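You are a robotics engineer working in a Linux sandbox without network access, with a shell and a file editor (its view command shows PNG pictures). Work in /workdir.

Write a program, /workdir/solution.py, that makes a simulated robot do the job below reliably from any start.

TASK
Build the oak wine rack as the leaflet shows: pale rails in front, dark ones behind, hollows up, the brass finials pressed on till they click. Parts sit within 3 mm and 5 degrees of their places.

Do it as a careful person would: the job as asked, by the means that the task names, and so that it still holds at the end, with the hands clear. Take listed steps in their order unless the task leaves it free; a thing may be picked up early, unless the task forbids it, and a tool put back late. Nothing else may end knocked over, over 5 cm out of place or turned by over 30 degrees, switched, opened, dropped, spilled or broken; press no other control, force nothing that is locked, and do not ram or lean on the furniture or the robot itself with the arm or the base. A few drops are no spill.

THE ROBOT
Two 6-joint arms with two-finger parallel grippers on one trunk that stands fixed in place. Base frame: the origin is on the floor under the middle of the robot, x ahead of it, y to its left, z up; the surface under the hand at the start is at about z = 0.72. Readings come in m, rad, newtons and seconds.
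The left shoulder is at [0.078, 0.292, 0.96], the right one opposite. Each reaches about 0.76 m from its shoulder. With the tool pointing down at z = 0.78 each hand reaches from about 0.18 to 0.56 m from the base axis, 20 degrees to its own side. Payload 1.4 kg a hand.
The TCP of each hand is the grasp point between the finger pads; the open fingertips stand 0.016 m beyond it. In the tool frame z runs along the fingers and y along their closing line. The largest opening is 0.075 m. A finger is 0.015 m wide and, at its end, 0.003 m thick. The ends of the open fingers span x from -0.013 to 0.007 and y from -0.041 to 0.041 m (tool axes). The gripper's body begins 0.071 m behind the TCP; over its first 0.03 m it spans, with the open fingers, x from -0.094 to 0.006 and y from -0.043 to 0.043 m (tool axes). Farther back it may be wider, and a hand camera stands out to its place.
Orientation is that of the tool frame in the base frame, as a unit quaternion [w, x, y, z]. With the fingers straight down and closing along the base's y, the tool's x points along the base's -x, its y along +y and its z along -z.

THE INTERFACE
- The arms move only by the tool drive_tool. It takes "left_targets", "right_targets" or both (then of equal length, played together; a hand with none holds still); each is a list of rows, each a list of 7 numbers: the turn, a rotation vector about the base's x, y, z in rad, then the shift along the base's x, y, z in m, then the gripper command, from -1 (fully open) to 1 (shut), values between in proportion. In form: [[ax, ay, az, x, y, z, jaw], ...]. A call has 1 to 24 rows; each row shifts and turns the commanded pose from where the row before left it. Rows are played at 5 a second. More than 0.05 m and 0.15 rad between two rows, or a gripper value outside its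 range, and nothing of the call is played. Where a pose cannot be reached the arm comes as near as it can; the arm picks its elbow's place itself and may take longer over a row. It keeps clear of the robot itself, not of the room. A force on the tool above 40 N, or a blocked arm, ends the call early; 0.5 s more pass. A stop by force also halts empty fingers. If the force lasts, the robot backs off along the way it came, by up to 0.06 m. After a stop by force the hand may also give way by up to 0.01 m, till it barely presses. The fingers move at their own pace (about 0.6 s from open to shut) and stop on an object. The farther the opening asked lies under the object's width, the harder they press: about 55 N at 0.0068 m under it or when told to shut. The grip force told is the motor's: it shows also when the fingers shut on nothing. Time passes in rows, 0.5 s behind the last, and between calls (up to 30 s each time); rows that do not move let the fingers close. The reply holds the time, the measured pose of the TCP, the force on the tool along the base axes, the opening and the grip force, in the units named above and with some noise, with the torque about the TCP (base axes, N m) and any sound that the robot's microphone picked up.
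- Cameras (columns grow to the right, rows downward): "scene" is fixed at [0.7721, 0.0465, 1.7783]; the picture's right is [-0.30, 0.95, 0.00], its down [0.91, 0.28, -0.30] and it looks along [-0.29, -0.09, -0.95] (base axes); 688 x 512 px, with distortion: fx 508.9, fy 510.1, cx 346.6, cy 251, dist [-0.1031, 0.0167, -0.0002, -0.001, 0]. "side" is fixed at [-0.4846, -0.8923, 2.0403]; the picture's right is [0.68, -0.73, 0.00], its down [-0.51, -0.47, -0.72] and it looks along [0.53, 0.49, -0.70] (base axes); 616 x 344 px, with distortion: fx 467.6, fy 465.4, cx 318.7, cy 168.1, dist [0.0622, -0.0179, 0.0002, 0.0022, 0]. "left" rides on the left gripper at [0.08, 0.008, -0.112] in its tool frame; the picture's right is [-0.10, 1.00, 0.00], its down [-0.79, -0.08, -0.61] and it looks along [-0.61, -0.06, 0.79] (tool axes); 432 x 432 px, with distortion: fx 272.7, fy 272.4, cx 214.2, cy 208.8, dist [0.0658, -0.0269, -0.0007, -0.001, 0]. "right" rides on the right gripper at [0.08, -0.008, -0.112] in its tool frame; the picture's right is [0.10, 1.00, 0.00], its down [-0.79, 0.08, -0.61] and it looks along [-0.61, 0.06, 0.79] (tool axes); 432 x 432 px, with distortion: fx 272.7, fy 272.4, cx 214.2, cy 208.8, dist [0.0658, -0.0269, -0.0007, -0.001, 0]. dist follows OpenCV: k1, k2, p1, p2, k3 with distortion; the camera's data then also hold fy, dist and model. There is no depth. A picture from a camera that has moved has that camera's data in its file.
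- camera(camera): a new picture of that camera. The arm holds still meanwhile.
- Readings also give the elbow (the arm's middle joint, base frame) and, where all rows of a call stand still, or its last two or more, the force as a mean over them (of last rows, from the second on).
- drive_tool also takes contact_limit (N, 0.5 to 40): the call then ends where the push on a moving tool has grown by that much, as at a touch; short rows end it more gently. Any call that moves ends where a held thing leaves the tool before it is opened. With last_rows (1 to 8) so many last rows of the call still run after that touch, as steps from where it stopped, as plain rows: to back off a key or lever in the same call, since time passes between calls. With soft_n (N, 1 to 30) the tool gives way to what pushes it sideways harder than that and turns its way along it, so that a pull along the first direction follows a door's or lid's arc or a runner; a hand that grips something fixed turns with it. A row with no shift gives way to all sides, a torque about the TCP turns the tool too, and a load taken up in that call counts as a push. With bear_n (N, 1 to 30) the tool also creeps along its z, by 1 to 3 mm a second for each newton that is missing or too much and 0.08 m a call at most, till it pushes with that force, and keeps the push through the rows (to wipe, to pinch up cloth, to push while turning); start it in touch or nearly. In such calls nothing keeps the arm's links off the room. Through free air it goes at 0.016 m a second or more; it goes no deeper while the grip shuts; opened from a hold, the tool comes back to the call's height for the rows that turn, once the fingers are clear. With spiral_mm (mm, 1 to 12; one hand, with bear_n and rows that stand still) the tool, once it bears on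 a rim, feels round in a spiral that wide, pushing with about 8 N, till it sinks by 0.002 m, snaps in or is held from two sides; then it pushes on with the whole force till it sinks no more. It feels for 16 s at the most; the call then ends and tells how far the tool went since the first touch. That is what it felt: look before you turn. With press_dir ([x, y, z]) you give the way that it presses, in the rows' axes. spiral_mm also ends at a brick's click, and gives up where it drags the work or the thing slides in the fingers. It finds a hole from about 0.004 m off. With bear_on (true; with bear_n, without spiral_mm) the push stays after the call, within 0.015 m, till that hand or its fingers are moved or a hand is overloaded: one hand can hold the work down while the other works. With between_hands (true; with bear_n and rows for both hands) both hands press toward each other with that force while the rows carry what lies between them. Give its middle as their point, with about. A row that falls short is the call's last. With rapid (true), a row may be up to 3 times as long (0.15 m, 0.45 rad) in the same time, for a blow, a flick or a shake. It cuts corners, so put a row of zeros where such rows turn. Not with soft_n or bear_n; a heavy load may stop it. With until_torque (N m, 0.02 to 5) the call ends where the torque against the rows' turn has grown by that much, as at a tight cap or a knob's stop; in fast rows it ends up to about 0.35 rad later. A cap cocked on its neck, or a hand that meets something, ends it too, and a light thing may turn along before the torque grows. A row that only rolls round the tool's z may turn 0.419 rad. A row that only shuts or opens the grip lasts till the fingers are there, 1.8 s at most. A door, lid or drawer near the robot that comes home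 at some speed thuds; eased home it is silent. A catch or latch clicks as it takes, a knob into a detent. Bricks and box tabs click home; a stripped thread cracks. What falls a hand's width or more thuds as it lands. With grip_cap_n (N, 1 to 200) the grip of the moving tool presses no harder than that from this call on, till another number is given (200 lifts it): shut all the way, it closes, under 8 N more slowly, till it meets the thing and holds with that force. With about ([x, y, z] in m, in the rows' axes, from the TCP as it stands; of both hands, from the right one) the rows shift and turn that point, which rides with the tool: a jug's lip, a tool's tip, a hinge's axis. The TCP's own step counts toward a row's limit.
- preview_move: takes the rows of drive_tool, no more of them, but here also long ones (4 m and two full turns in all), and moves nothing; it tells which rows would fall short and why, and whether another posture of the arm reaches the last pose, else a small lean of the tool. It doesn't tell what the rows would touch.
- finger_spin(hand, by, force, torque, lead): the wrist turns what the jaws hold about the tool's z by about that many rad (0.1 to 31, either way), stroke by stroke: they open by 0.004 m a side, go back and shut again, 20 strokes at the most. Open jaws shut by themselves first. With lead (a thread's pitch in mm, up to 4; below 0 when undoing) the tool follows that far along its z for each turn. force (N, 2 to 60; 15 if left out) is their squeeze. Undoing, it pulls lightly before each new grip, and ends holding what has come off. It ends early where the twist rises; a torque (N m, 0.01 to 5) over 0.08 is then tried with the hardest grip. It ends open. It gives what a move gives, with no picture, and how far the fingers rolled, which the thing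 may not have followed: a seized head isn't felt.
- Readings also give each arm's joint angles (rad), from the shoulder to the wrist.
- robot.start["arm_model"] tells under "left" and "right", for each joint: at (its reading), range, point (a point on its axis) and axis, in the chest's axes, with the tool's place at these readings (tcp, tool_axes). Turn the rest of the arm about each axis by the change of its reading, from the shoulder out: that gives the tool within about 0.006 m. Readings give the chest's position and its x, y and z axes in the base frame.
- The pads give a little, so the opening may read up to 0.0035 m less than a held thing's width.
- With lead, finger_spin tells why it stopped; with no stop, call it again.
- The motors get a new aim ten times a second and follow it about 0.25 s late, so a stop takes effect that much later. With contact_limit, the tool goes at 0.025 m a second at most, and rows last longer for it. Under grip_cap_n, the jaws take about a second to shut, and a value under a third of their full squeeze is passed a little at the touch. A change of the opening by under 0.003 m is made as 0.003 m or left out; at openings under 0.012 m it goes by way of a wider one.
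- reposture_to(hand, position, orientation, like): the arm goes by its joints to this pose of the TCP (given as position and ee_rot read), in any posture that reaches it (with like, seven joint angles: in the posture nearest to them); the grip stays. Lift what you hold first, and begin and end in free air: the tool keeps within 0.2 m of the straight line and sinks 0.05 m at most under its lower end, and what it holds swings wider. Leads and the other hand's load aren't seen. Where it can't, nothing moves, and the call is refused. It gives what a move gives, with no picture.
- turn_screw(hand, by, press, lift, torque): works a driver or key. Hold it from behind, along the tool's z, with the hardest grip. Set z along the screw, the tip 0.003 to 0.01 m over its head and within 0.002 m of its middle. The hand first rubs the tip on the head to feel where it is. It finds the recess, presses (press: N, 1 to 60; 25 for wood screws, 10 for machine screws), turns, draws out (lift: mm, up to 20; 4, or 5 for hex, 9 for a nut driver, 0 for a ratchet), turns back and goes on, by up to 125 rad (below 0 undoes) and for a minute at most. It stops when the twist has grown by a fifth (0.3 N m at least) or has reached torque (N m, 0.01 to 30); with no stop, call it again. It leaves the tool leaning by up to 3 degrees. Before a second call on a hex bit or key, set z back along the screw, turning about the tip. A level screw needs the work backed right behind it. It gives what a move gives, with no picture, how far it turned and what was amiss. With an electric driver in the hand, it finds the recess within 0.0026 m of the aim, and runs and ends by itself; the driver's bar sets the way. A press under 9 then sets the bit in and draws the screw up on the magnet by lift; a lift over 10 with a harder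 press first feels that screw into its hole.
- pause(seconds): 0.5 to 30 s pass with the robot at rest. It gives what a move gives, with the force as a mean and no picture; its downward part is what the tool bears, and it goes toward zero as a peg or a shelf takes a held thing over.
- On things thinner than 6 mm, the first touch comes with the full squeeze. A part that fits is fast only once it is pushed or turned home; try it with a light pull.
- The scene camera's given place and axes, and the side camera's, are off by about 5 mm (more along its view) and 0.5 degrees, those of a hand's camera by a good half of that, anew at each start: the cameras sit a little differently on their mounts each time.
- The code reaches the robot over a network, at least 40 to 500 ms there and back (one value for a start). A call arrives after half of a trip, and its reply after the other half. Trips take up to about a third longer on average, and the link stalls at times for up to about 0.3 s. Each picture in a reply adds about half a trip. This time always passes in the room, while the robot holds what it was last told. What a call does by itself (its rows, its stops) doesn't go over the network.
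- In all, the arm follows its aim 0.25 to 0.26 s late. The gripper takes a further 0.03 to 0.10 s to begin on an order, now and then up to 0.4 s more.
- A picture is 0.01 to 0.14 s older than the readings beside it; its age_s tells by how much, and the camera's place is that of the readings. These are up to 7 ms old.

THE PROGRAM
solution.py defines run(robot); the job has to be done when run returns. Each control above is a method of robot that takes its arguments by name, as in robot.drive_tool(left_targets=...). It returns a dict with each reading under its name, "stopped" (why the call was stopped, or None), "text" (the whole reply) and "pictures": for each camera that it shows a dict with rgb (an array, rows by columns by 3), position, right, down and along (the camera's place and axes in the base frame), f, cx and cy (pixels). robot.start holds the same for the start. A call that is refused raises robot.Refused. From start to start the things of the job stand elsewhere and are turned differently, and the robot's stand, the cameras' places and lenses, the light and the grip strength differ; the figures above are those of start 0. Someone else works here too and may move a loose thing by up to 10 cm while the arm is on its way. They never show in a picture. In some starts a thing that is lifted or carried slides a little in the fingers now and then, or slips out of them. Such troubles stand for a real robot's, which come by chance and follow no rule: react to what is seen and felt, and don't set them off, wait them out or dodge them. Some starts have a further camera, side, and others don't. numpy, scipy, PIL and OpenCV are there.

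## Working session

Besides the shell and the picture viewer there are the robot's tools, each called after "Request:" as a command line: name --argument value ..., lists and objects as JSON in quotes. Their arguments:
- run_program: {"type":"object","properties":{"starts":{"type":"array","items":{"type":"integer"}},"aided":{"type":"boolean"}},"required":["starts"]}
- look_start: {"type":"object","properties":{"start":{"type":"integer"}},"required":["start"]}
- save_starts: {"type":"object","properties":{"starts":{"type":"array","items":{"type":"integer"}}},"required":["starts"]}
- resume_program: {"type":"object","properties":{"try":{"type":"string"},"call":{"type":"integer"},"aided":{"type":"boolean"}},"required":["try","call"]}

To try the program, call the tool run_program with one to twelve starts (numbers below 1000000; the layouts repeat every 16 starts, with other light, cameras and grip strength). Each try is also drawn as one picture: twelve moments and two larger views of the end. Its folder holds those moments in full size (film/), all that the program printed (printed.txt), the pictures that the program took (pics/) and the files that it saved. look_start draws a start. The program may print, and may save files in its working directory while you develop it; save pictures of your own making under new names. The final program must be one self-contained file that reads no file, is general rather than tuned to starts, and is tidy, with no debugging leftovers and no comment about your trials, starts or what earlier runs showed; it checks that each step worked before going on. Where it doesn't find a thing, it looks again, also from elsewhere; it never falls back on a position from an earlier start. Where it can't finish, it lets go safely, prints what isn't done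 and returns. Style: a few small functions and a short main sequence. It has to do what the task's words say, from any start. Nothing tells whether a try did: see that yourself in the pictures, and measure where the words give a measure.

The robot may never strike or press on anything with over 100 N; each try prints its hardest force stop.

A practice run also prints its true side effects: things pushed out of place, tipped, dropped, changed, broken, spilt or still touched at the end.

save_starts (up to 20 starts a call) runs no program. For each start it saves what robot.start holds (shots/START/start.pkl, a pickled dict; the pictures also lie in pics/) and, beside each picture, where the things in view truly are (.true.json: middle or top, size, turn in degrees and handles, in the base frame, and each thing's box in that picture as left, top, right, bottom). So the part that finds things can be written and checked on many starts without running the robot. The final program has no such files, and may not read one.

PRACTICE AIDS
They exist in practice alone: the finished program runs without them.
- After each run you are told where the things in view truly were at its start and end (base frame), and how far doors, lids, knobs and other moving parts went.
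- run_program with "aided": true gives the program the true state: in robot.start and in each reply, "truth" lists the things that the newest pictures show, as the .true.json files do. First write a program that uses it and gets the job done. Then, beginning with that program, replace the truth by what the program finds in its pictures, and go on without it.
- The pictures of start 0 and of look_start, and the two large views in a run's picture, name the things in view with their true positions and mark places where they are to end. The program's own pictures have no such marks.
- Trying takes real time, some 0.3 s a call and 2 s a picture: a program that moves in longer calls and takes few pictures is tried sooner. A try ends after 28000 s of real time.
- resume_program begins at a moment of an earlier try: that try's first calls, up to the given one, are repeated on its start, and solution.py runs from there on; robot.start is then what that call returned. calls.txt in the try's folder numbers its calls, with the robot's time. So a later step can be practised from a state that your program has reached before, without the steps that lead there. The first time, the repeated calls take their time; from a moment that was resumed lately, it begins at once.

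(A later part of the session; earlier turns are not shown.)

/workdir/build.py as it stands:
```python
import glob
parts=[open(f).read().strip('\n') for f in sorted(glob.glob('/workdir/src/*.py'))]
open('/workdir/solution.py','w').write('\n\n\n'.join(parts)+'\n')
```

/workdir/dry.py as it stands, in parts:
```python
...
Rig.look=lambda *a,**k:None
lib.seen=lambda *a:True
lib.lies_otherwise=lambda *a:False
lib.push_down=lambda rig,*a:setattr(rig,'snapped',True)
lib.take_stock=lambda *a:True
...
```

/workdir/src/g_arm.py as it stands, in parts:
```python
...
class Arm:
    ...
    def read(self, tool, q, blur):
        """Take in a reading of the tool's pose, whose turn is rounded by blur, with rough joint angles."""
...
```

```bash
cd /workdir && cat src/j_skills.py src/k_job.py
```

```text
# ---------------------------------------------------------------- taking and fitting parts

PARKED = np.array([0.45, -0.07, 0.15, 1.41, -0.34, 1.31])
CLICKING = (19, 25, 31)


@dataclass(eq=False)
class Seat:
    """A place in the rack: the kind of part, the pegs that it goes over, and how deep."""
    kind: str
    pegs: list
    tier: int
    depth: float
    part: Frame = None
    done: bool = False


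def rack_seats():
    """The leaflet's steps in order; within a step, the back comes first."""
    seats = []
    for tier in range(3):
        seats += [Seat("dark rail", [0, 1], tier, 42 * MM), Seat("pale rail", [2, 3], tier, 42 * MM)]
        seats += [Seat("post", [k], tier, 18 * MM) for k in range(4) if tier < 2]
    seats += [Seat("tie", [k, k + 2], 2, 18 * MM) for k in (0, 1)]
    return seats + [Seat("finial", [k], 2, 10 * MM) for k in range(4)]


def peg_tips(rig, seat):
    if seat.tier == 0:
        return apply(rig.base.pose, [np.array([*PEGS[k], 58]) * MM for k in seat.pegs])
    posts = [s.part for k in seat.pegs for s in rig.seats if (s.kind, s.pegs, s.tier) == ("post", [k], seat.tier - 1)]
    return np.array([apply(post.pose, Z * 76 * MM) for post in posts])


def seated_pose(rig, seat):
    """Where the part belongs, going by the pegs as they stand."""
    tips, up = peg_tips(rig, seat), rig.base.pose[:3, 2]
    along = tips[0] - tips[-1] if len(tips) > 1 else rig.base.pose[:3, 0]
    across = unit(np.cross(up, along))
    middle = tips.mean(0) - up * (seat.depth + SHAPES[seat.kind].bounds[0, 2])
    return pose(middle, np.array([np.cross(across, up), across, up]).T)


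def mouths(part):
    """The lower openings of a part's holes."""
    half = {"tie": 80 * MM, "pale rail": 110 * MM, "dark rail": 110 * MM}.get(part.kind, 0)
    T = part.pose
    return apply(T, [[x, 0, part.shape.bounds[0, 2] * np.sign(T[2, 2])] for x in ((-half, half) if half else (0,))])


def park(rig, arm):
    goal = PARKED * [arm.sign, 1, 1, 1, arm.sign, arm.sign]
    if np.abs(goal - arm.q).max() > 0.1:
        rig.travel(arm, goal, None if arm.held else 0.075)


def seen(rig, cameras, part, closely=False):
    """Look at a part; returns whether it is about where it was thought to be, or hidden in the fingers."""
    views = [rig.view(name) for name in cameras]
    edges = rig.study(views, [part])
    if min(supports(edges), default=1) < AGREED:
        return False
    if closely and adopt_rival(rig, views, part):
        raise Trouble(f"the {part.kind} does not lie as it seemed to")
    share = support(edges, part)
    return bool(part.carrier) if share is None else share > 0.35


def insist_on(rig, cameras, part, closely=False):
    if not seen(rig, cameras, part, closely):
        raise Trouble(f"the {part.kind} is not seen where it should be", part)


def grasp(rig, part, hold):
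    """Shut the fingers on a part that lies between them; from then on it rides with the hand."""
    arm, grip = hold.arm, hold.grip
    rig.drive(arm, [arm.aim], grip.width + 0.002, rest=0)
    rig.drive(arm, [arm.aim], 0.0)
    if abs(arm.opening + 0.001 - grip.width) > 0.004:
        raise Trouble(f"the {part.kind} is not between the fingers")
    off = gap(inv(arm.pose) @ part.pose @ hold.twin, inv(grip.tool))
    local = nudge(inv(grip.tool), off * [1, 0, 1, not grip.pickable, 1, not grip.pickable])
    askew = np.array([0.6, 1, 0.6]) if grip.pickable else 1.5
    part.reset(local, spread([0.8 * MM, 0.4 * MM, 0.8 * MM], askew * DEG), arm)
    arm.held, arm.grip, arm.mishaps = part, grip, 0


def close_in(rig, part, hold, cameras):
    """Bring the open fingers round a part, looking at it on the way."""
    arm, planned = hold.arm, part.pose
    for back in (0.018, 0.0):
        insist_on(rig, cameras, part, closely=back > 0)
        if not part.carrier and np.linalg.norm(gap(part.pose, planned)[:3]) > 0.006:
            raise Trouble(f"the {part.kind} has been moved", part)
        rig.slide(arm, backed(part.pose @ hold.tool, back))
    if rig.settle_at(arm, part.pose @ hold.tool) > 0.005:
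        raise Trouble(f"the hand does not get round the {part.kind}")


def pick(rig, part, hold):
    arm = hold.arm
    part.loosen(RESTING / 10)
    rig.travel(arm, arm.joints_for(backed(part.pose @ hold.tool, 0.045)), hold.grip.opening)
    close_in(rig, part, hold, [arm.side])
    rig.vacated = part.pose
    grasp(rig, part, hold)
    rig.slide(arm, raised(arm.pose, 0.04))
    rig.look([arm.side], [part])


def hand_over(rig, giver, meeting):
    part, hold, taker = giver.held, meeting.take, meeting.take.arm
    rig.travel(giver, meeting.q)
    rig.travel(taker, taker.joints_for(backed(part.pose @ hold.tool, 0.045)), hold.grip.opening)
    close_in(rig, part, hold, [taker.side, giver.side])
    grasp(rig, part, hold)
    giver.held = None
    rig.drive(giver, [giver.aim], giver.grip.opening + 0.008)
    rig.slide(giver, backed(giver.pose, 0.045))
    rig.look([taker.side, giver.side], [part])


def sight_doubt(eyes, points, things):
    """How uncertain the points' level places stay when seen from these eyes."""
    knowledge = np.tile(np.eye(3), (len(points), 1, 1))
    for eye in eyes:
        rays, far = unit(points - eye[:3, 3]), np.linalg.norm(points - eye[:3, 3], axis=1)
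        x, y, z = (rays @ eye[:3, :3]).T
        framed = (np.abs(x) < 0.7 * z) & (y > -0.7 * z) & (y < 0.05 * z)
        shown = framed & (cast(things, eye[:3, 3], rays)[0] > far - 0.02)
        knowledge += (shown / far ** 2)[:, None, None] * (np.eye(3) - rays[:, None] * rays[:, :, None])
    return np.linalg.inv(knowledge)[:, [0, 1, 2], [0, 1, 2]].mean(0) @ [1, 1, 0.3]


def viewpoints(point):
    """Poses of a hand's camera that show a point above the fingers."""
    angles = itertools.product(range(0, 360, 15), (20, 35, 50, 65), (-70, -35, 0, 35, 70))
    sights = Rotation.from_euler("ZYX", list(angles), degrees=True).as_matrix() @ np.array([Y, Z, X]).T
    return np.array([pose(point - far * R[:, 2], R @ turn(-0.33 * X)) for far in (0.22, 0.28, 0.35) for R in sights])


def watch(rig, arm, points, bodies, eyes=()):
    """Bring a free hand to where its camera adds most to the other eyes, clear of these bodies."""
    cameras = viewpoints(points.mean(0))
    q = arm.joints_for(cameras @ inv(arm.camera.local))
    things = rig.obstacles(arm) + bodies
    costs = arm.effort(q[:, None]) * 0.03 + 0.01 * apart(q, arm.q)
    screens = [thing for thing in things if not thing.as_read] + [other.held for other in rig.arms if other.held]
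    best = (np.inf, None)
    for k in np.argsort(costs)[:150]:
        if costs[k] < best[0] and arm.room(q[k], arm.opening, things) >= 0.02:
            best = min(best, (costs[k] + sight_doubt([*eyes, cameras[k]], points, screens), k))
    if best[1] is not None:
        rig.travel(arm, q[best[1]])
    return [arm.side] * (best[1] is not None)


def aim_errors(rig, arm, seat, offset):
    """How far the holes would miss the pegs if the shoulder alone lowered them; also their height and tilt."""
    part, tips, errors, slopes = arm.held, peg_tips(rig, seat), [], []
    for mouth in mouths(part):
        J = arm.jacobian(mouth)
        miss = min(tips - mouth, key=np.linalg.norm)
        rows = np.array([[1, 0, -J[0, 1] / J[2, 1]], [0, 1, -J[1, 1] / J[2, 1]], [0, 0, 0.4]]) / np.sqrt(len(tips))
        errors.append(rows @ (miss + offset * [1, 1, 0]) + rows[2] * offset[2])
        slopes.append(rows @ J[:3])
    up = part.pose[:3, 2] * np.sign(part.pose[2, 2])
    return np.concatenate(errors + [0.04 * np.cross(up, rig.base.pose[:3, 2])[:2]]), np.vstack(slopes + [0.04 * J[3:5]])


def sunk(rig, part, seat):
    """How far each hole has come down over its peg."""
    return peg_tips(rig, seat)[:, 2].mean() - mouths(part)[:, 2]


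def astray(rig, part, seat):
    """How far the worst hole is beside its peg."""
    return np.linalg.norm((mouths(part)[:, None] - peg_tips(rig, seat))[..., :2], axis=2).min(1).max()


def line_up(rig, arm, errors, cameras):
    """Look at the held part and correct the arm in turn; returns whether it was seen at last and hangs free."""
    for _ in range(4):
        in_sight, before = seen(rig, cameras, arm.held), arm.aim
        if in_sight and np.linalg.norm(errors()[0]) > 0.0011:
            rig.settle(arm, errors, 0.0008)
        if in_sight and arm.aim is before:
            break
    return in_sight and not arm.strained()


def engage(rig, arm, seat, twin, cameras):
    """Get the holes of the held part over the pegs' tips and a little way down."""
    part = arm.held
    for attempt in range(5):
        aside = np.r_[rig.random.normal(size=2), 0] * 0.4 * MM * (attempt > 1)
        rig.slide(arm, raised(seated_pose(rig, seat), seat.depth + 0.006) @ twin @ inv(part.local), 0.04)
        if not line_up(rig, arm, functools.partial(aim_errors, rig, arm, seat, Z * 0.004 + aside), cameras):
            break
        arm.aim = arm.q + 0.3 * (arm.aim - arm.q)
        lever = -arm.jacobian(part.pose[:3, 3])[2, 1]
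        for longest in (0.02, 0.004, 0.004, 0.004):
            if sunk(rig, part, seat).min() < 0.005:
                rig.step(arm, np.eye(6)[1] * min(0.007 - sunk(rig, part, seat).min(), longest) / lever, free=False)
        if sunk(rig, part, seat).min() > 0.004:
            return
    raise Trouble(f"the {part.kind} does not go over its pegs")


def push_down(rig, arm, point, force):
    """Raise the hand's push at a point to this force and take it off again; a firm one may end as a blocked move."""
    lead = -force * arm.jacobian(point)[2] / STIFFNESS
    with contextlib.suppress(Trouble):
        rig.drive(arm, [arm.aim + share * lead for share in (0.15, 0.4, 0.7, 1, 1, 1, 0.6, 0.3, 0)], rapid=True)


def let_go(rig, arm, rests_at, drop, forces=()):
    """Push the held part with each force till it snaps, open the hand and draw it back; it is to drop by so much."""
    part, arm.held = arm.held, None
    part.reset(rests_at, spread([0.5 * MM, 0.5 * MM, 1 * MM + drop / 10], 0.004 + drop / 3))
    for force in forces:
        if not rig.snapped:
            push_down(rig, arm, rests_at[:3, 3], force)
    rig.drive(arm, [arm.aim], arm.grip.opening)
    rig.slide(arm, backed(arm.pose, 0.045))


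def place(rig, seat, hold):
    """Fit the held part over its pegs while the other hand watches."""
    arm, part = hold.arm, hold.arm.held

    def tool(height):
        return raised(seated_pose(rig, seat), height) @ hold.twin @ inv(part.local)

    rig.travel(arm, arm.joints_for(tool(seat.depth + 0.02)))
    ahead = [thing for back in (0, 0.045) for thing in arm.bulk(arm.joints_for(backed(tool(hold.short), back)))]
    points = np.vstack([peg_tips(rig, seat) + Z * z for z in (-0.008, 0.008)])
    cameras = [arm.side] + watch(rig, rig.other(arm), points, ahead, [arm.camera.pose])
    insist_on(rig, cameras + ["scene"] * (len(seat.pegs) > 1), part, closely=True)
    rig.snapped = False
    engage(rig, arm, seat, hold.twin, cameras)
    rig.slide(arm, tool(hold.short), 0.025, free=False)
    on_pegs = seen(rig, cameras, part) and sunk(rig, part, seat).min() > 0.004 and astray(rig, part, seat) < 0.007
    if not (on_pegs or rig.snapped):
        raise Trouble(f"the {part.kind} has not gone over its pegs")
    seat.part, drop = part, seat.depth - sunk(rig, part, seat).min()
    let_go(rig, arm, seated_pose(rig, seat) @ hold.twin, drop, CLICKING * (part.kind == "finial"))
    insist_on(rig, cameras, part)


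def fingertip(tool):
    """The lowest point on the end of the shut fingers, in the tool's frame."""
    return np.array([np.clip(-40 * tool[2, 0], -6.5, 6.5), 0, 16]) * MM


def pressing_pose(rig, point):
    """The arm and tool pose whose shut fingertips bear on a point from above with the least give in the joints."""
    tools = [pose(R=turn(Z * yaw * DEG) @ turn(-Y * pitch * DEG) @ turn(X * lean * DEG) @ DOWN)
             for yaw, pitch, lean in itertools.product(range(-180, 180, 10), range(-10, 80, 4), (-15, 0, 15))]
    tools, options = np.array([pose(point - apply(tool, fingertip(tool))) @ tool for tool in tools]), []
    for arm in rig.arms:
        q = arm.joints_for(np.stack([tools, raised(tools, 0.02)], 1))
        costs = 0.3 * arm.effort(q) + 0.3 * tools[:, 2, 2]
        for k in np.flatnonzero(costs < np.inf):
            give = np.linalg.norm(jacobian(arm.links(q[k, 0])[:, 0], point)[2] / STIFFNESS)
            options.append((100 * give + costs[k], arm, tools[k]))
    for _, arm, tool in sorted(options, key=first):
        if arm.room(arm.joints_for(raised(tool, 0.012)), 0, rig.obstacles()) > 0.007:
            return arm, tool
    raise Trouble("no hand can press there")


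def press(rig, part, spot, travel, forces):
    """Push a spot on a part down with the shut fingertips, ever harder till something snaps."""
    arm, tool = pressing_pose(rig, apply(part.pose, spot))
    park(rig, rig.other(arm))
    rig.travel(arm, arm.joints_for(raised(tool, 0.02)), 0.0)
    for force in (*forces, None):
        insist_on(rig, [arm.side], part)
        if force is None or rig.snapped:
            break
        tool = pose(apply(part.pose, spot) - apply(tool, fingertip(tool))) @ tool
        rig.slide(arm, raised(tool, 0.003))
        rig.settle_at(arm, raised(tool, 0.003))
        rig.slide(arm, raised(tool, -travel), 0.02, free=False)
        push_down(rig, arm, apply(arm.pose, fingertip(arm.pose)), force)
        rig.slide(arm, raised(tool, 0.02))
        part.loosen(spread([0, 0, travel], travel / 0.5))


def drive_home(rig, seat):
    """Press a finial that has not snapped yet, and any other part where it sits high."""
    part = seat.part
    heights = seat.depth - sunk(rig, part, seat)
    if astray(rig, part, seat) > 0.004:
        raise Trouble(f"the {part.kind} is beside its pegs", part)
    if seat.kind == "finial":
        if not rig.snapped:
            press(rig, part, Z * 13.3 * MM, 0.002, (*CLICKING, 37))
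        if not rig.snapped:
            raise Trouble("the finial does not click", part)
        seat.done = True
    elif heights.max() > 0.0025:
        inboard = 0.8 * apply(inv(part.pose), mouths(part)[heights.argmax()])[0]
        press(rig, part, [inboard, 0, part.shape.bounds[-1, 2] * np.sign(part.pose[2, 2])], heights.max(), (8,))
    else:
        seat.done = True
# ---------------------------------------------------------------- the job

UNSEEN = Shape([box((-260, 200), (-450, 450), (-60, 120), "table")])
TIPPY = (("tie", 90), ("finial", 180))


def on_base(rig, part):
    """Points on a part's surface in the base's frame."""
    return apply(inv(rig.base.pose) @ part.pose, part.shape.skin)


def surroundings(rig):
    """The table and, as a slope close behind the mat, the leaflet; a part that lies there pushes the slope back."""
    points = max([on_base(rig, part) / MM for part in rig.loose()] + [np.zeros((1, 3))], key=lambda p: p[:, 0].max())
    ys, feet = [-900, *(points[:, 1].mean() + [-200, 200]), 900], [135, max(135, points[:, 0].max() + 20), 135]
    slopes = [[(x, y, z) for x, z in ((foot, -18), (foot + 365, -18), (foot + 365, 600)) for y in ys[k:k + 2]]
              for k, foot in enumerate(feet)]
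    solids = [box((-260, 600), (-900, 900), (-60, -18), "table")] + [convex(np.array(s) * MM, "table") for s in slopes]
    return Thing("surroundings", Shape(solids), rig.base.pose)


def take_stock(rig, name):
    """Take a picture, forget the loose parts that it contradicts, and look in it for all that are lost."""
    view = rig.view(name)
    edges = rig.study([view])
    if name == "scene":
        rig.records.clear()
    if (support(edges) or 0) < 0.55:
        return False
    for part in rig.loose():
        if part not in rig.unchecked and support(edges, part, 40) is not None and support(edges, part) < 0.3:
            rig.lose(part)
    rig.records.append(Record(view, rig.base))
    for kind in COUNTS:
        find_parts(rig, view, kind)
    rig.fixtures[-1] = surroundings(rig)
    return True


def survey(rig, spot, arm=None):
    """Look with a hand's camera at a place on the mat, keeping above all that may stand there."""
    points = apply(rig.base.pose, np.add(spot, [(0.04, 0, 0), (-0.04, 0, 0), (0, 0.04, 0), (0, -0.04, 0)]))
    arm = arm or rig.arms[int(points[:, 1].mean() < 0)]
    park(rig, rig.other(arm))
    for _ in range(2):
        if watch(rig, arm, points, [Thing("unseen", UNSEEN, rig.base.pose)]) and take_stock(rig, arm.side):
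            return True
        arm.shunned.append(arm.q)
    return False


def get_bearings(rig):
    """Find the kit, and learn how the arms' readings differ from the truth."""
    rig.fixtures.append(Thing("unseen", UNSEEN, pose(WORKPLACE)))
    for arm in rig.arms:
        rig.find_fingers(arm, rig.robot.start["pictures"][arm.side])
        rig.anchor(arm)
    for arm in sorted(rig.arms, key=lambda arm: -arm.sign * arm.pose[1, 3]):
        park(rig, arm)
    if not any(find_base(rig, rig.view(name)) for name in ("scene", "left", "right", "scene")):
        raise Trouble("the base board is not in sight")
    rig.fixtures[-1] = surroundings(rig)
    take_stock(rig, "scene")
    for arm in rig.arms:
        spots = [(x, y * arm.sign, 0) for x, y in ((-0.05, 0.05), (-0.15, 0.27), (0, 0.27))]
        looks = [take_stock(rig, arm.side)] + [survey(rig, spot, arm) for spot in spots]
        if sum(looks) < 2:
            raise Trouble(f"the {arm.side} camera does not agree with the others")
    if rig.lost:
        search(rig)


def check_parts(rig):
    """Look from near by at the parts that have been seen only from afar."""
    for _ in range(8):
        if rig.unchecked:
            spot = on_base(rig, rig.unchecked[0]).mean(0)
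            survey(rig, spot)
            rig.unchecked = [part for part in rig.unchecked if np.linalg.norm(on_base(rig, part).mean(0) - spot) > 0.02]


def search(rig):
    """Look for lost parts from above, and then from near by, beginning where they were last."""
    for arm in rig.arms:
        park(rig, arm)
    take_stock(rig, "scene")
    spots = [np.array([x, y, 0]) for x in (-0.17, -0.03, 0.11) for y in (-0.4, -0.24, -0.08, 0.08, 0.24, 0.4)]
    while spots and not any(arm.held for arm in rig.arms):
        check_parts(rig)
        if not rig.lost:
            break
        last = on_base(rig, rig.lost[-1]).mean(0)
        spots.sort(key=lambda spot: np.linalg.norm(spot - last))
        survey(rig, spots.pop(0))


def seat_holds(rig, seat, arm, grips):
    shorts = (0, 0.01, 0.02, 0.03) if seat.depth > 0.04 else (0,)
    return holds(arm, seat.kind, grips, seated_pose(rig, seat), seat.depth + 0.02, rig.obstacles(), shorts)


def onward_cost(kind, place, hold, offers):
    """What it costs to go on to the seat with this hold, or else to lay the part a quarter turn nearer to upright."""
    rest = at_rest(SHAPES[kind], 90 * (place[2, 2] < -0.5))
    detour = 9 + 3 * (rest @ twins(kind) @ hold.grip.tool)[:, 2, 2].min()
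    return min((offer.cost for offer in offers if (offer.arm, offer.grip) == (hold.arm, hold.grip)), default=detour)


def picks_at(rig, part, place, grips):
    things, grips = rig.obstacles(but=[part]), [grip for grip in grips if grip.pickable]
    return [hold for arm in rig.arms for hold in holds(arm, part.kind, grips, place, 0.04, things)]


def passable(rig, picks, offers):
    """The picks from which the part can be passed to an offered hold, with what that costs, the easiest first."""
    distinct = {(hold.arm, hold.grip): (cost, part, hold) for cost, part, hold in reversed(picks)}
    for cost, part, hold in sorted(distinct.values(), key=first)[:30]:
        if meeting := find_meeting(rig, hold.arm, hold.grip, part.kind, offers, rig.obstacles(but=[part])):
            yield cost + meeting.cost, part, hold


def room_between(part, other, rise=0.0):
    return clearance([still(other)], apply(raised(part.pose, rise), part.shape.skin), enough=0.1)


def possible_picks(rig, parts):
    """Holds on those of the parts that no other lies on; tighter ones only where there are no easier."""
    parts = [part for part in parts
             if all(other is part or room_between(part, other, 0.01) > -0.004 for other in rig.loose())]
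    tiers = ([(part, hold) for part in parts for hold in picks_at(rig, part, part.pose, grips_of(part.kind, spare))]
             for spare in SPARES)
    return next(filter(None, tiers), [])


def has_strayed(rig, part):
    """Whether a part lies on the base board or off the mat."""
    points = on_base(rig, part)
    return (np.abs(points[:, :2]) < [0.1, 0.125]).all(1).any() or off_mat(points).max() > 0.01


def choose_pick(rig, seat, offers):
    """The part and the hold that lead most easily to a hold at the seat; else a part that is in the way, or None."""
    goal, parts = peg_tips(rig, seat).mean(0), rig.loose(seat.kind)
    picks = possible_picks(rig, [part for part in parts if has_strayed(rig, part)]) or possible_picks(rig, parts)
    if not picks:
        rooms = {other: min((room_between(part, other) for part in parts), default=1) for other in rig.loose()}
        picks = possible_picks(rig, [other for other in rooms if rooms[other] < 0.03])
        return min(picks, key=lambda pick: 100 * rooms[pick[0]] + pick[1].cost, default=None)
    picks = [(hold.cost + 5 * np.linalg.norm((part.pose[:3, 3] - goal)[:2]), part, hold) for part, hold in picks]
    picks.sort(key=first)
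    plans = [(cost + hold.grip.cost + onward_cost(part.kind, part.pose, hold, offers), part, hold)
             for cost, part, hold in picks]
    if min(map(first, plans)) > picks[0][0] + 1.6:
        plans += itertools.islice(passable(rig, picks, offers), 6)
    return min(plans, key=first)[1:]


def present_grip(arm):
    return Grip(inv(arm.held.local), arm.grip.width, 0, arm.grip.pickable)


def meeting_from_above(rig, arm):
    """A way to pass the held part to any grip of the other hand that comes from above, or None."""
    kind, other = arm.held.kind, rig.other(arm)
    grips = [grip for grip in grips_of(kind, SPARES[0]) if grip.pickable and grip.tool[2, 2] < -0.5]
    takes = rig.random.permutation([Hold(other, grip, None, 0) for grip in grips])
    return find_meeting(rig, arm, present_grip(arm), kind, takes, rig.obstacles())


def deliver(rig, seat, arm, offers):
    """Bring the held part to its seat, by way of the other hand where that is easier; else lay it down more handily."""
    for passes in range(3):
        grip, other = present_grip(arm), rig.other(arm)
        own = seat_holds(rig, seat, arm, [grip])
        park(rig, other)
        easy = own and own[0].cost < 1.5
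        meeting = None if easy else find_meeting(rig, arm, grip, seat.kind, offers, rig.obstacles())
        if own and not (meeting and meeting.cost < own[0].cost and not passes):
            return place(rig, seat, own[0])
        if not meeting and not passes:
            meeting = meeting_from_above(rig, arm)
        if not meeting:
            break
        hand_over(rig, arm, meeting)
        arm = other
    put_down(rig, arm, offers)


def free_places(rig, part, tilt):
    """Poses in which a part, tipped so, could rest on the mat clear of all else, in random order."""
    things = rig.obstacles()
    grid = np.arange(-0.19, 0.11, 0.02), np.arange(-0.34, 0.35, 0.02), range(0, 360, 45)
    for x, y, yaw in rig.random.permutation(list(itertools.product(*grid))):
        T = pose([x, y, 0], turn(Z * yaw * DEG)) @ at_rest(part.shape, tilt)
        on_mat = (np.abs(apply(T, part.shape.bounds)[:, :2] + [0.045, 0]) < [0.16, 0.335]).all()
        if on_mat and clearance(things, apply(rig.base.pose @ raised(T, 0.02), part.shape.skin)) > 0.019:
            yield rig.base.pose @ T


def ways_down(rig, arm, places, offers):
    """Ways to lay the held part at some of the places, each with its cost of going on to one of the offered holds."""
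    part, things, wanted = arm.held, rig.obstacles(), list(dict.fromkeys(offer.grip for offer in offers))
    ways = ((T, hold) for T in places
            for hold in holds(arm, part.kind, [present_grip(arm)], T, 0.04, things, (0, 0.005, 0.015, 0.03)))
    for T, hold in itertools.islice(ways, 20):
        onward = [again.cost + onward_cost(part.kind, T, again, offers) for again in picks_at(rig, part, T, wanted)]
        yield hold.cost - T[2, 2] + min(onward, default=12), T, hold


def put_down(rig, arm, offers=()):
    """Lay the held part on the mat as handily as can be, or back where it was; else pass it to the other hand."""
    part, options = arm.held, []
    for tilt in RESTS[part.kind]:
        if not (options and (part.kind, tilt) in TIPPY):
            options += ways_down(rig, arm, free_places(rig, part, tilt), offers)
    options = options or list(ways_down(rig, arm, [rig.vacated], offers))
    if not options:
        if meeting := meeting_from_above(rig, arm):
            hand_over(rig, arm, meeting)
        raise Trouble(f"the {arm.side} hand cannot put the {part.kind} down")
    _, T, hold = min(options, key=first)
    rig.travel(arm, arm.joints_for(raised(T, 0.04) @ hold.tool))
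    rig.look([arm.side], [part])
    rig.slide(arm, raised(T, hold.short - 0.001) @ hold.twin @ inv(part.local), 0.04, free=False)
    let_go(rig, arm, T @ hold.twin, hold.short)
    part.loosen(RESTING)
    rig.unchecked.append(part)


def fetch(rig, seat, offers):
    """Pick up a part for the seat, or one that keeps the hands from it."""
    take_stock(rig, "scene")
    check_parts(rig)
    choice = choose_pick(rig, seat, offers)
    if not choice:
        search(rig)
        choice = choose_pick(rig, seat, offers)
    if not choice:
        raise Impasse(f"no {seat.kind} can be picked up")
    part, hold = choice
    park(rig, rig.other(hold.arm))
    pick(rig, part, hold)


def work_on(rig, seat):
    """Take a seat as far towards done as all goes well."""
    if not seat.part:
        offers = [hold for arm in rig.arms for hold in seat_holds(rig, seat, arm, grips_of(seat.kind, SPARES[0]))]
        offers.sort(key=lambda hold: hold.cost + hold.grip.cost)
        if not any(arm.held for arm in rig.arms):
            fetch(rig, seat, offers)
        arm = next(arm for arm in rig.arms if arm.held)
        if arm.held.kind == seat.kind and arm.mishaps < 3:
            deliver(rig, seat, arm, offers)
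        else:
            put_down(rig, arm)
    if seat.part:
        drive_home(rig, seat)


def seen_again(rig, seat):
    """Look at a fitted part from other places; returns whether it is in its seat."""
    part = seat.part
    for arm in rig.arms * 2:
        park(rig, rig.other(arm))
        if seen(rig, watch(rig, arm, apply(part.pose, part.shape.bounds), []) + ["scene"], part):
            return astray(rig, part, seat) < 0.004
        arm.shunned.append(arm.q)
    return False


def empty_first(rig):
    return sorted(rig.arms, key=lambda arm: bool(arm.held))


def get_clear(rig, rise):
    """Open an empty hand that touches something and draw it back; lift a held part off what it touches."""
    for arm in empty_first(rig):
        arm.shunned.append(arm.q)
        arm.mishaps += 1
        if arm.room(arm.q, arm.opening, rig.obstacles(None if arm.held else arm), arm.held) < 0.01:
            with contextlib.suppress(Trouble):
                if not arm.held and arm.opening > 0.008:
                    rig.drive(arm, [arm.aim], max(arm.opening, 0.044))
                rig.slide(arm, raised(arm.pose, rise) if arm.held else backed(arm.pose, 0.04), free=False)
        rig.anchor(arm)


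def recover(rig, seat, doubtful):
    """Get the hands clear and find out how things lie now."""
    get_clear(rig, seat.depth + 0.01)
    if doubtful in rig.parts and not doubtful.carrier and not (doubtful is seat.part and seen_again(rig, seat)):
        rig.lose(doubtful)
        seat.part = None
    search(rig)


def fill(rig, seat):
    """Work on a seat, getting over troubles on the way; returns whether it is done."""
    for arm in rig.arms:
        arm.shunned.clear()
    for _ in range(10):
        try:
            work_on(rig, seat)
        except Trouble as trouble:
            print(f"{seat.kind}, tier {seat.tier + 1}: {trouble}")
            with contextlib.suppress(Trouble):
                recover(rig, seat, trouble.part)
        if seat.done:
            break
    return seat.done


def leave(rig):
    """Lay down what is still held, and take the hands away."""
    for arm in empty_first(rig) * 4:
        try:
            if arm.held:
                put_down(rig, arm)
            park(rig, arm)
        except Trouble:
            get_clear(rig, 0.05)


def run(robot):
    rig = Rig(robot)
    try:
        get_bearings(rig)
        for seat in rig.seats:
            if not fill(rig, seat) and seat.kind != "finial":
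                break
    except (Trouble, Impasse) as trouble:
        print(trouble)
    leave(rig)
    undone = [f"{seat.kind} (tier {seat.tier + 1})" for seat in rig.seats if not seat.done]
    print("Not done: " + ", ".join(undone) if undone else "The rack is built.")
```

```bash
cd /workdir && python3 - <<'E'
s=open('dry.py').read()
s=s.replace("lib.seen=lambda *a:True\nlib.lies_otherwise=lambda *a:False\n","lib.seen=lambda *a,**k:True\n")
open('dry.py','w').write(s)
E
cat lib.py | head -40; python3 build.py; (timeout 570 python3 dry.py x 0 1 2 3 5 6 > /tmp/d1.txt 2>&1 &) ; timeout 570 python3 dry.py x 7 8 9 13 14 > /tmp/d2.txt 2>&1; sleep 5; cat /tmp/d1.txt /tmp/d2.txt | cut -c1-330
```

```text
import glob,pickle,time,sys
for _f in sorted(glob.glob('/workdir/src/*.py')): exec(compile(open(_f).read(),_f,'exec'))
np.set_printoptions(precision=2,suppress=True,linewidth=200)
def draw(E,sc=2):
    v=E.view;im=v.rgb[...,::-1].copy();m=(v.free==0);b=m^(cv2.erode(m.astype(np.uint8),np.ones((3,3)))>0);im[b]=(0,255,0)
    im=cv2.resize(im,None,fx=sc,fy=sc,interpolation=cv2.INTER_CUBIC);px=v.project(E.points());r=E.misfit()
    for p,w,e in zip(px,E.weight,r): cv2.circle(im,tuple((((p+0.5)*sc-0.5)*16).astype(int).tolist()),12,(255,0,255) if w==0 else (255,255,0) if abs(e)<1.2 else (0,0,255),-1,cv2.LINE_AA,4)
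    return im
def tile(ims,cols):
    h=max(i.shape[0] for i in ims);w=max(i.shape[1] for i in ims);o=np.zeros(((len(ims)+cols-1)//cols*h,cols*w,3),np.uint8)
    for k,i in enumerate(ims): o[k//cols*h:k//cols*h+i.shape[0],k%cols*w:k%cols*w+i.shape[1]]=i
    return o
def nominal(O):
    L=[]
    for s,k in[(1,'pale rail'),(-1,'dark rail')]:
        L+=[(k,pose(O+np.array([-20,s*y,12])*MM)) for y in(180,236,292)]
        L+=[('post',pose(O+np.array([x,s*352,34])*MM)) for x in(80,18,-44,-106)]
        L+=[('tie',pose(O+np.array([-163,s*110,13])*MM,turn(Z*np.pi/2)))]
        L+=[('finial',pose(O+np.array([-183,s*y,15])*MM)) for y in(245,300)]
    return L
def origin(s):
    import json
    t=json.load(open(f'/workdir/shots/{s%16}/pics/000_scene.true.json'))['things']
    p=[x['centre'] for x in t if x['name']=='pale neck rail']
    return np.array([p[0][0]+0.02,min(q[1] for q in p)-0.18,0.738])
== 0 [ 0.47 -0.09  0.74]
6 dark rail [0, 1] 3 G r p[90  0  9] z[ 0.  0. -1.] y[-0. -1. -0.] c0.34 s0 T45/88 2 G l p[90  0  9] z[-0.9  0.  -0.5] y[-0. -1. -0.] c0.54 s0 P c0.09 s0 J3 -0.50 T18/35 cams2 12s
12 dark rail [0, 1] 2 G r p[90  0  9] z[ 0.  0. -1.] y[-0. -1. -0.] c0.35 s0 T49/145 2 G l p[90  0  9] z[-1.   0.  -0.3] y[-0. -1. -0.] c0.57 s0 P c0.12 s0 J3 -0.37 T22/73 cams2 15s
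== 1 [ 0.52 -0.04  0.74]
0 dark rail [0, 1] 2 G r p[90  0  9] z[-0.8  0.  -0.6] y[-0. -1. -0.] c0.39 s0 T41/68 2 G l p[ 0 -4  4] z[ 0.5  0.6 -0.6] y[0.  0.7 0.7] c0.82 s0 P c0.72 s30 J3 -0.19 T14/20 cams2 19s
6 dark rail [0, 1] 3 G r p[90  0  9] z[-0.7  0.  -0.7] y[-0. -1. -0.] c0.35 s0 T20/62 2 G l p[ 0 -6  0] z[0.4 0.9 0. ] y[0. 0. 1.] c0.49 s0 2 P c0.39 s0 J3 0.03 T27/88 cams2 12s
12 dark rail [0, 1] 2 G r p[90  0  9] z[-0.7  0.  -0.7] y[-0. -1. -0.] c0.35 s0 T34/107 2 G l p[ 0 -6  0] z[0.4 0.9 0. ] y[0. 0. 1.] c0.19 s0 2 P c0.09 s0 J3 0.11 T21/78 cams2 14s
== 2 [0.57 0.01 0.74]
0 dark rail [0, 1] 2 G r p[90  0  9] z[-0.8  0.  -0.6] y[-0. -1. -0.] c0.27 s0 T42/65 2 G l p[ 0 -4  4] z[ 0.5  0.6 -0.6] y[0.  0.7 0.7] c0.83 s0 P c0.73 s30 J3 -0.32 T17/25 cams2 13s
6 dark rail [0, 1] 3 G r p[90  0  9] z[-0.8  0.  -0.6] y[-0. -1. -0.] c0.26 s0 T46/107 3 G l p[ 0 -4  4] z[ 0.5  0.6 -0.6] y[0.  0.7 0.7] c0.17 s0 P c0.07 s0 J3 -0.35 T26/64 cams2 12s
12 dark rail [0, 1] 3 G r p[90  0  9] z[-0.8  0.  -0.6] y[-0. -1. -0.] c0.25 s0 T52/157 2 G l p[ 0 -4  4] z[ 0.6  0.6 -0.6] y[0.  0.7 0.7] c0.22 s0 P c0.12 s0 J3 -0.47 T22/74 cams2 10s
== 3 [ 0.52 -0.14  0.74]
0 dark rail [0, 1] G r p[90  0  9] z[ 0.  0. -1.] y[-0. -1. -0.] c0.34 s0 T34/66 2 G l p[-90  -4   4] z[ 0.5  0.6 -0.6] y[0.  0.7 0.7] c1.27 s0 P c0.72 s30 J3 -0.23 T21/34 cams2 11s
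== 7 [0.47 0.06 0.74]
12 dark rail [0, 1] 3 G r p[90  0  9] z[ 0.  0. -1.] y[-0. -1. -0.] c0.35 s0 T36/50 2 G l p[-90  -4   4] z[ 0.8  0.4 -0.4] y[0.  0.7 0.7] c1.20 s0 P c0.65 s20 J3 0.35 T19/51 2 cams2 13s
== 8 [ 0.52 -0.09  0.74]
0 dark rail [0, 1] G r p[90  0  9] z[ 0.  0. -1.] y[-0. -1. -0.] c0.34 s0 T30/41 G l p[-90  -4   4] z[ 0.5  0.6 -0.6] y[0.  0.7 0.7] c1.28 s0 P c0.73 s30 J3 -0.04 T10/14 cams2 14s
6 dark rail [0, 1] 3 G r p[90  0  9] z[-0.7  0.  -0.7] y[-0. -1. -0.] c0.35 s0 T24/83 3 G l p[0 6 0] z[-0.4 -0.9  0. ] y[0. 0. 1.] c0.21 s0 2 P c0.11 s0 J3 -0.19 T28/91 cams2 12s
12 dark rail [0, 1] 3 G r p[90  0  9] z[-0.8  0.  -0.6] y[-0. -1. -0.] c0.38 s0 T29/89 2 G l p[ 0 -6  0] z[0.4 0.9 0. ] y[0. 0. 1.] c0.20 s0 2 P c0.10 s0 J3 -0.11 T22/80 cams2 11s
== 9 [ 0.47 -0.04  0.74]
6 dark rail [0, 1] 3 G r p[90  0  9] z[ 0.  0. -1.] y[-0. -1. -0.] c0.34 s0 T39/88 2 G l p[90  0  9] z[-0.9  0.  -0.5] y[-0. -1. -0.] c0.55 s0 P c0.10 s0 J3 -0.45 T26/45 cams2 11s
12 dark rail [0, 1] 4 G r p[90  0  9] z[ 0.1  0.  -1. ] y[0. 1. 0.] c0.42 s0 T44/139 4 G l p[ 0 -6  0] z[-0.4  0.9  0. ] y[-0. -0. -1.] c0.52 s0 2 P c0.42 s0 J3 0.12 T28/106 cams2 11s
```

```bash
cd /workdir && pgrep -af dry.py; cat /tmp/d1.txt /tmp/d2.txt | cut -c1-300 | grep -v "^[0-9]* dark rail"
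```

```text
== 0 [ 0.47 -0.09  0.74]
== 1 [ 0.52 -0.04  0.74]
== 2 [0.57 0.01 0.74]
== 3 [ 0.52 -0.14  0.74]
== 7 [0.47 0.06 0.74]
== 8 [ 0.52 -0.09  0.74]
== 9 [ 0.47 -0.04  0.74]
```

```bash
cd /workdir && (python3 dry.py x 3 5 6 > /tmp/d1.txt 2>&1 &) ; python3 dry.py x 13 14 9 > /tmp/d2.txt 2>&1; sleep 20; cat /tmp/d1.txt /tmp/d2.txt | cut -c1-330
```

```text
== 3 [ 0.52 -0.14  0.74]
0 dark rail [0, 1] G r p[90  0  9] z[ 0.  0. -1.] y[-0. -1. -0.] c0.34 s0 T34/66 2 G l p[-90  -4   4] z[ 0.5  0.6 -0.6] y[0.  0.7 0.7] c1.27 s0 P c0.72 s30 J3 -0.23 T21/34 cams2 10s
6 dark rail [0, 1] 2 G r p[90  0  9] z[-0.8  0.  -0.6] y[-0. -1. -0.] c0.40 s0 T41/126 2 G l p[0 6 0] z[-0.4 -0.9  0. ] y[0. 0. 1.] c0.20 s0 P c0.10 s0 J3 -0.48 T21/61 cams2 9s
12 dark rail [0, 1] 4 G r p[90  0  9] z[-0.8  0.  -0.6] y[-0. -1. -0.] c0.28 s0 T30/89 3 G l p[ 0 -6  0] z[0.4 0.9 0. ] y[0. 0. 1.] c0.20 s0 2 P c0.10 s0 J3 -0.38 T22/78 cams2 7s
== 5 [ 0.47 -0.14  0.74]
6 dark rail [0, 1] 3 G r p[90  0  9] z[ 0.  0. -1.] y[-0. -1. -0.] c0.35 s0 T45/96 2 G l p[90  0  9] z[-0.9  0.  -0.4] y[-0. -1. -0.] c0.54 s0 P c0.09 s0 J3 -0.45 T17/35 cams2 6s
12 dark rail [0, 1] 2 G r p[90  0  9] z[ 0.  0. -1.] y[-0. -1. -0.] c0.36 s0 T52/152 2 G l p[90  0  9] z[-1.   0.  -0.3] y[-0. -1. -0.] c0.53 s0 P c0.08 s0 J3 -0.45 T24/80 cams2 10s
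== 6 [0.52 0.01 0.74]
0 dark rail [0, 1] 2 G l p[90  0  9] z[-0.8  0.  -0.6] y[-0. -1. -0.] c0.32 s0 T31/48 2 G r p[ 0 -4  4] z[-0.5  0.6 -0.6] y[-0.  -0.7 -0.7] c0.82 s0 2 P c0.72 s30 J3 -0.08 T19/29 cams2 13s
6 dark rail [0, 1] 4 G r p[90  0  9] z[-0.8  0.  -0.6] y[-0. -1. -0.] c0.41 s0 T40/117 G l p[ 0 -4  4] z[ 0.5  0.6 -0.6] y[0.  0.7 0.7] c0.17 s0 2 P c0.07 s0 J3 -0.04 T16/38 cams2 10s
12 dark rail [0, 1] 2 G r p[90  0  9] z[-0.7  0.  -0.7] y[-0. -1. -0.] c0.35 s0 T62/204 G l p[ 0 -4  4] z[ 0.3  0.7 -0.7] y[-0.  -0.7 -0.7] c0.53 s0 2 P c0.43 s0 J3 -0.16 T36/120 cams2 10s
== 13 [0.52 0.06 0.74]
0 dark rail [0, 1] 2 G l p[90  0  9] z[-0.8  0.  -0.6] y[-0. -1. -0.] c0.32 s0 T30/48 2 G r p[ 0 -4  4] z[-0.5  0.6 -0.6] y[-0.  -0.7 -0.7] c0.82 s0 2 P c0.72 s30 J3 -0.28 T19/29 cams2 11s
6 dark rail [0, 1] 2 2 G l p[90  0  9] z[-0.8  0.  -0.6] y[-0. -1. -0.] c0.32 s0 T31/49 2 G r p[ 0 -4  4] z[-0.5  0.6 -0.6] y[-0.  -0.7 -0.7] c0.16 s0 4 P c0.06 s0 J3 -0.31 T30/69 cams2 12s
12 dark rail [0, 1] 5 G r p[90  0  9] z[-0.7  0.  -0.7] y[-0. -1. -0.] c0.35 s0 T57/180 G l p[ 0 -4  4] z[ 0.3  0.7 -0.7] y[-0.  -0.7 -0.7] c0.31 s0 2 P c0.21 s0 J3 -0.04 T31/98 cams2 12s
== 14 [0.42 0.01 0.74]
12 dark rail [0, 1] 2 G r p[0 0 9] z[ 0.6  0.  -0.8] y[0. 1. 0.] c0.41 s0 T56/173 2 G l p[90  0  9] z[-0.8  0.  -0.6] y[0. 1. 0.] c0.58 s0 2 P c0.13 s0 J3 -0.20 T57/157 2 cams2 19s
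== 9 [ 0.47 -0.04  0.74]
6 dark rail [0, 1] 3 G r p[90  0  9] z[ 0.  0. -1.] y[-0. -1. -0.] c0.34 s0 T39/88 2 G l p[90  0  9] z[-0.9  0.  -0.5] y[-0. -1. -0.] c0.55 s0 P c0.10 s0 J3 -0.45 T26/45 cams2 9s
12 dark rail [0, 1] 4 G r p[90  0  9] z[ 0.1  0.  -1. ] y[0. 1. 0.] c0.42 s0 T44/139 4 G l p[ 0 -6  0] z[-0.4  0.9  0. ] y[-0. -0. -1.] c0.52 s0 2 P c0.42 s0 J3 0.12 T28/106 cams2 9s
```

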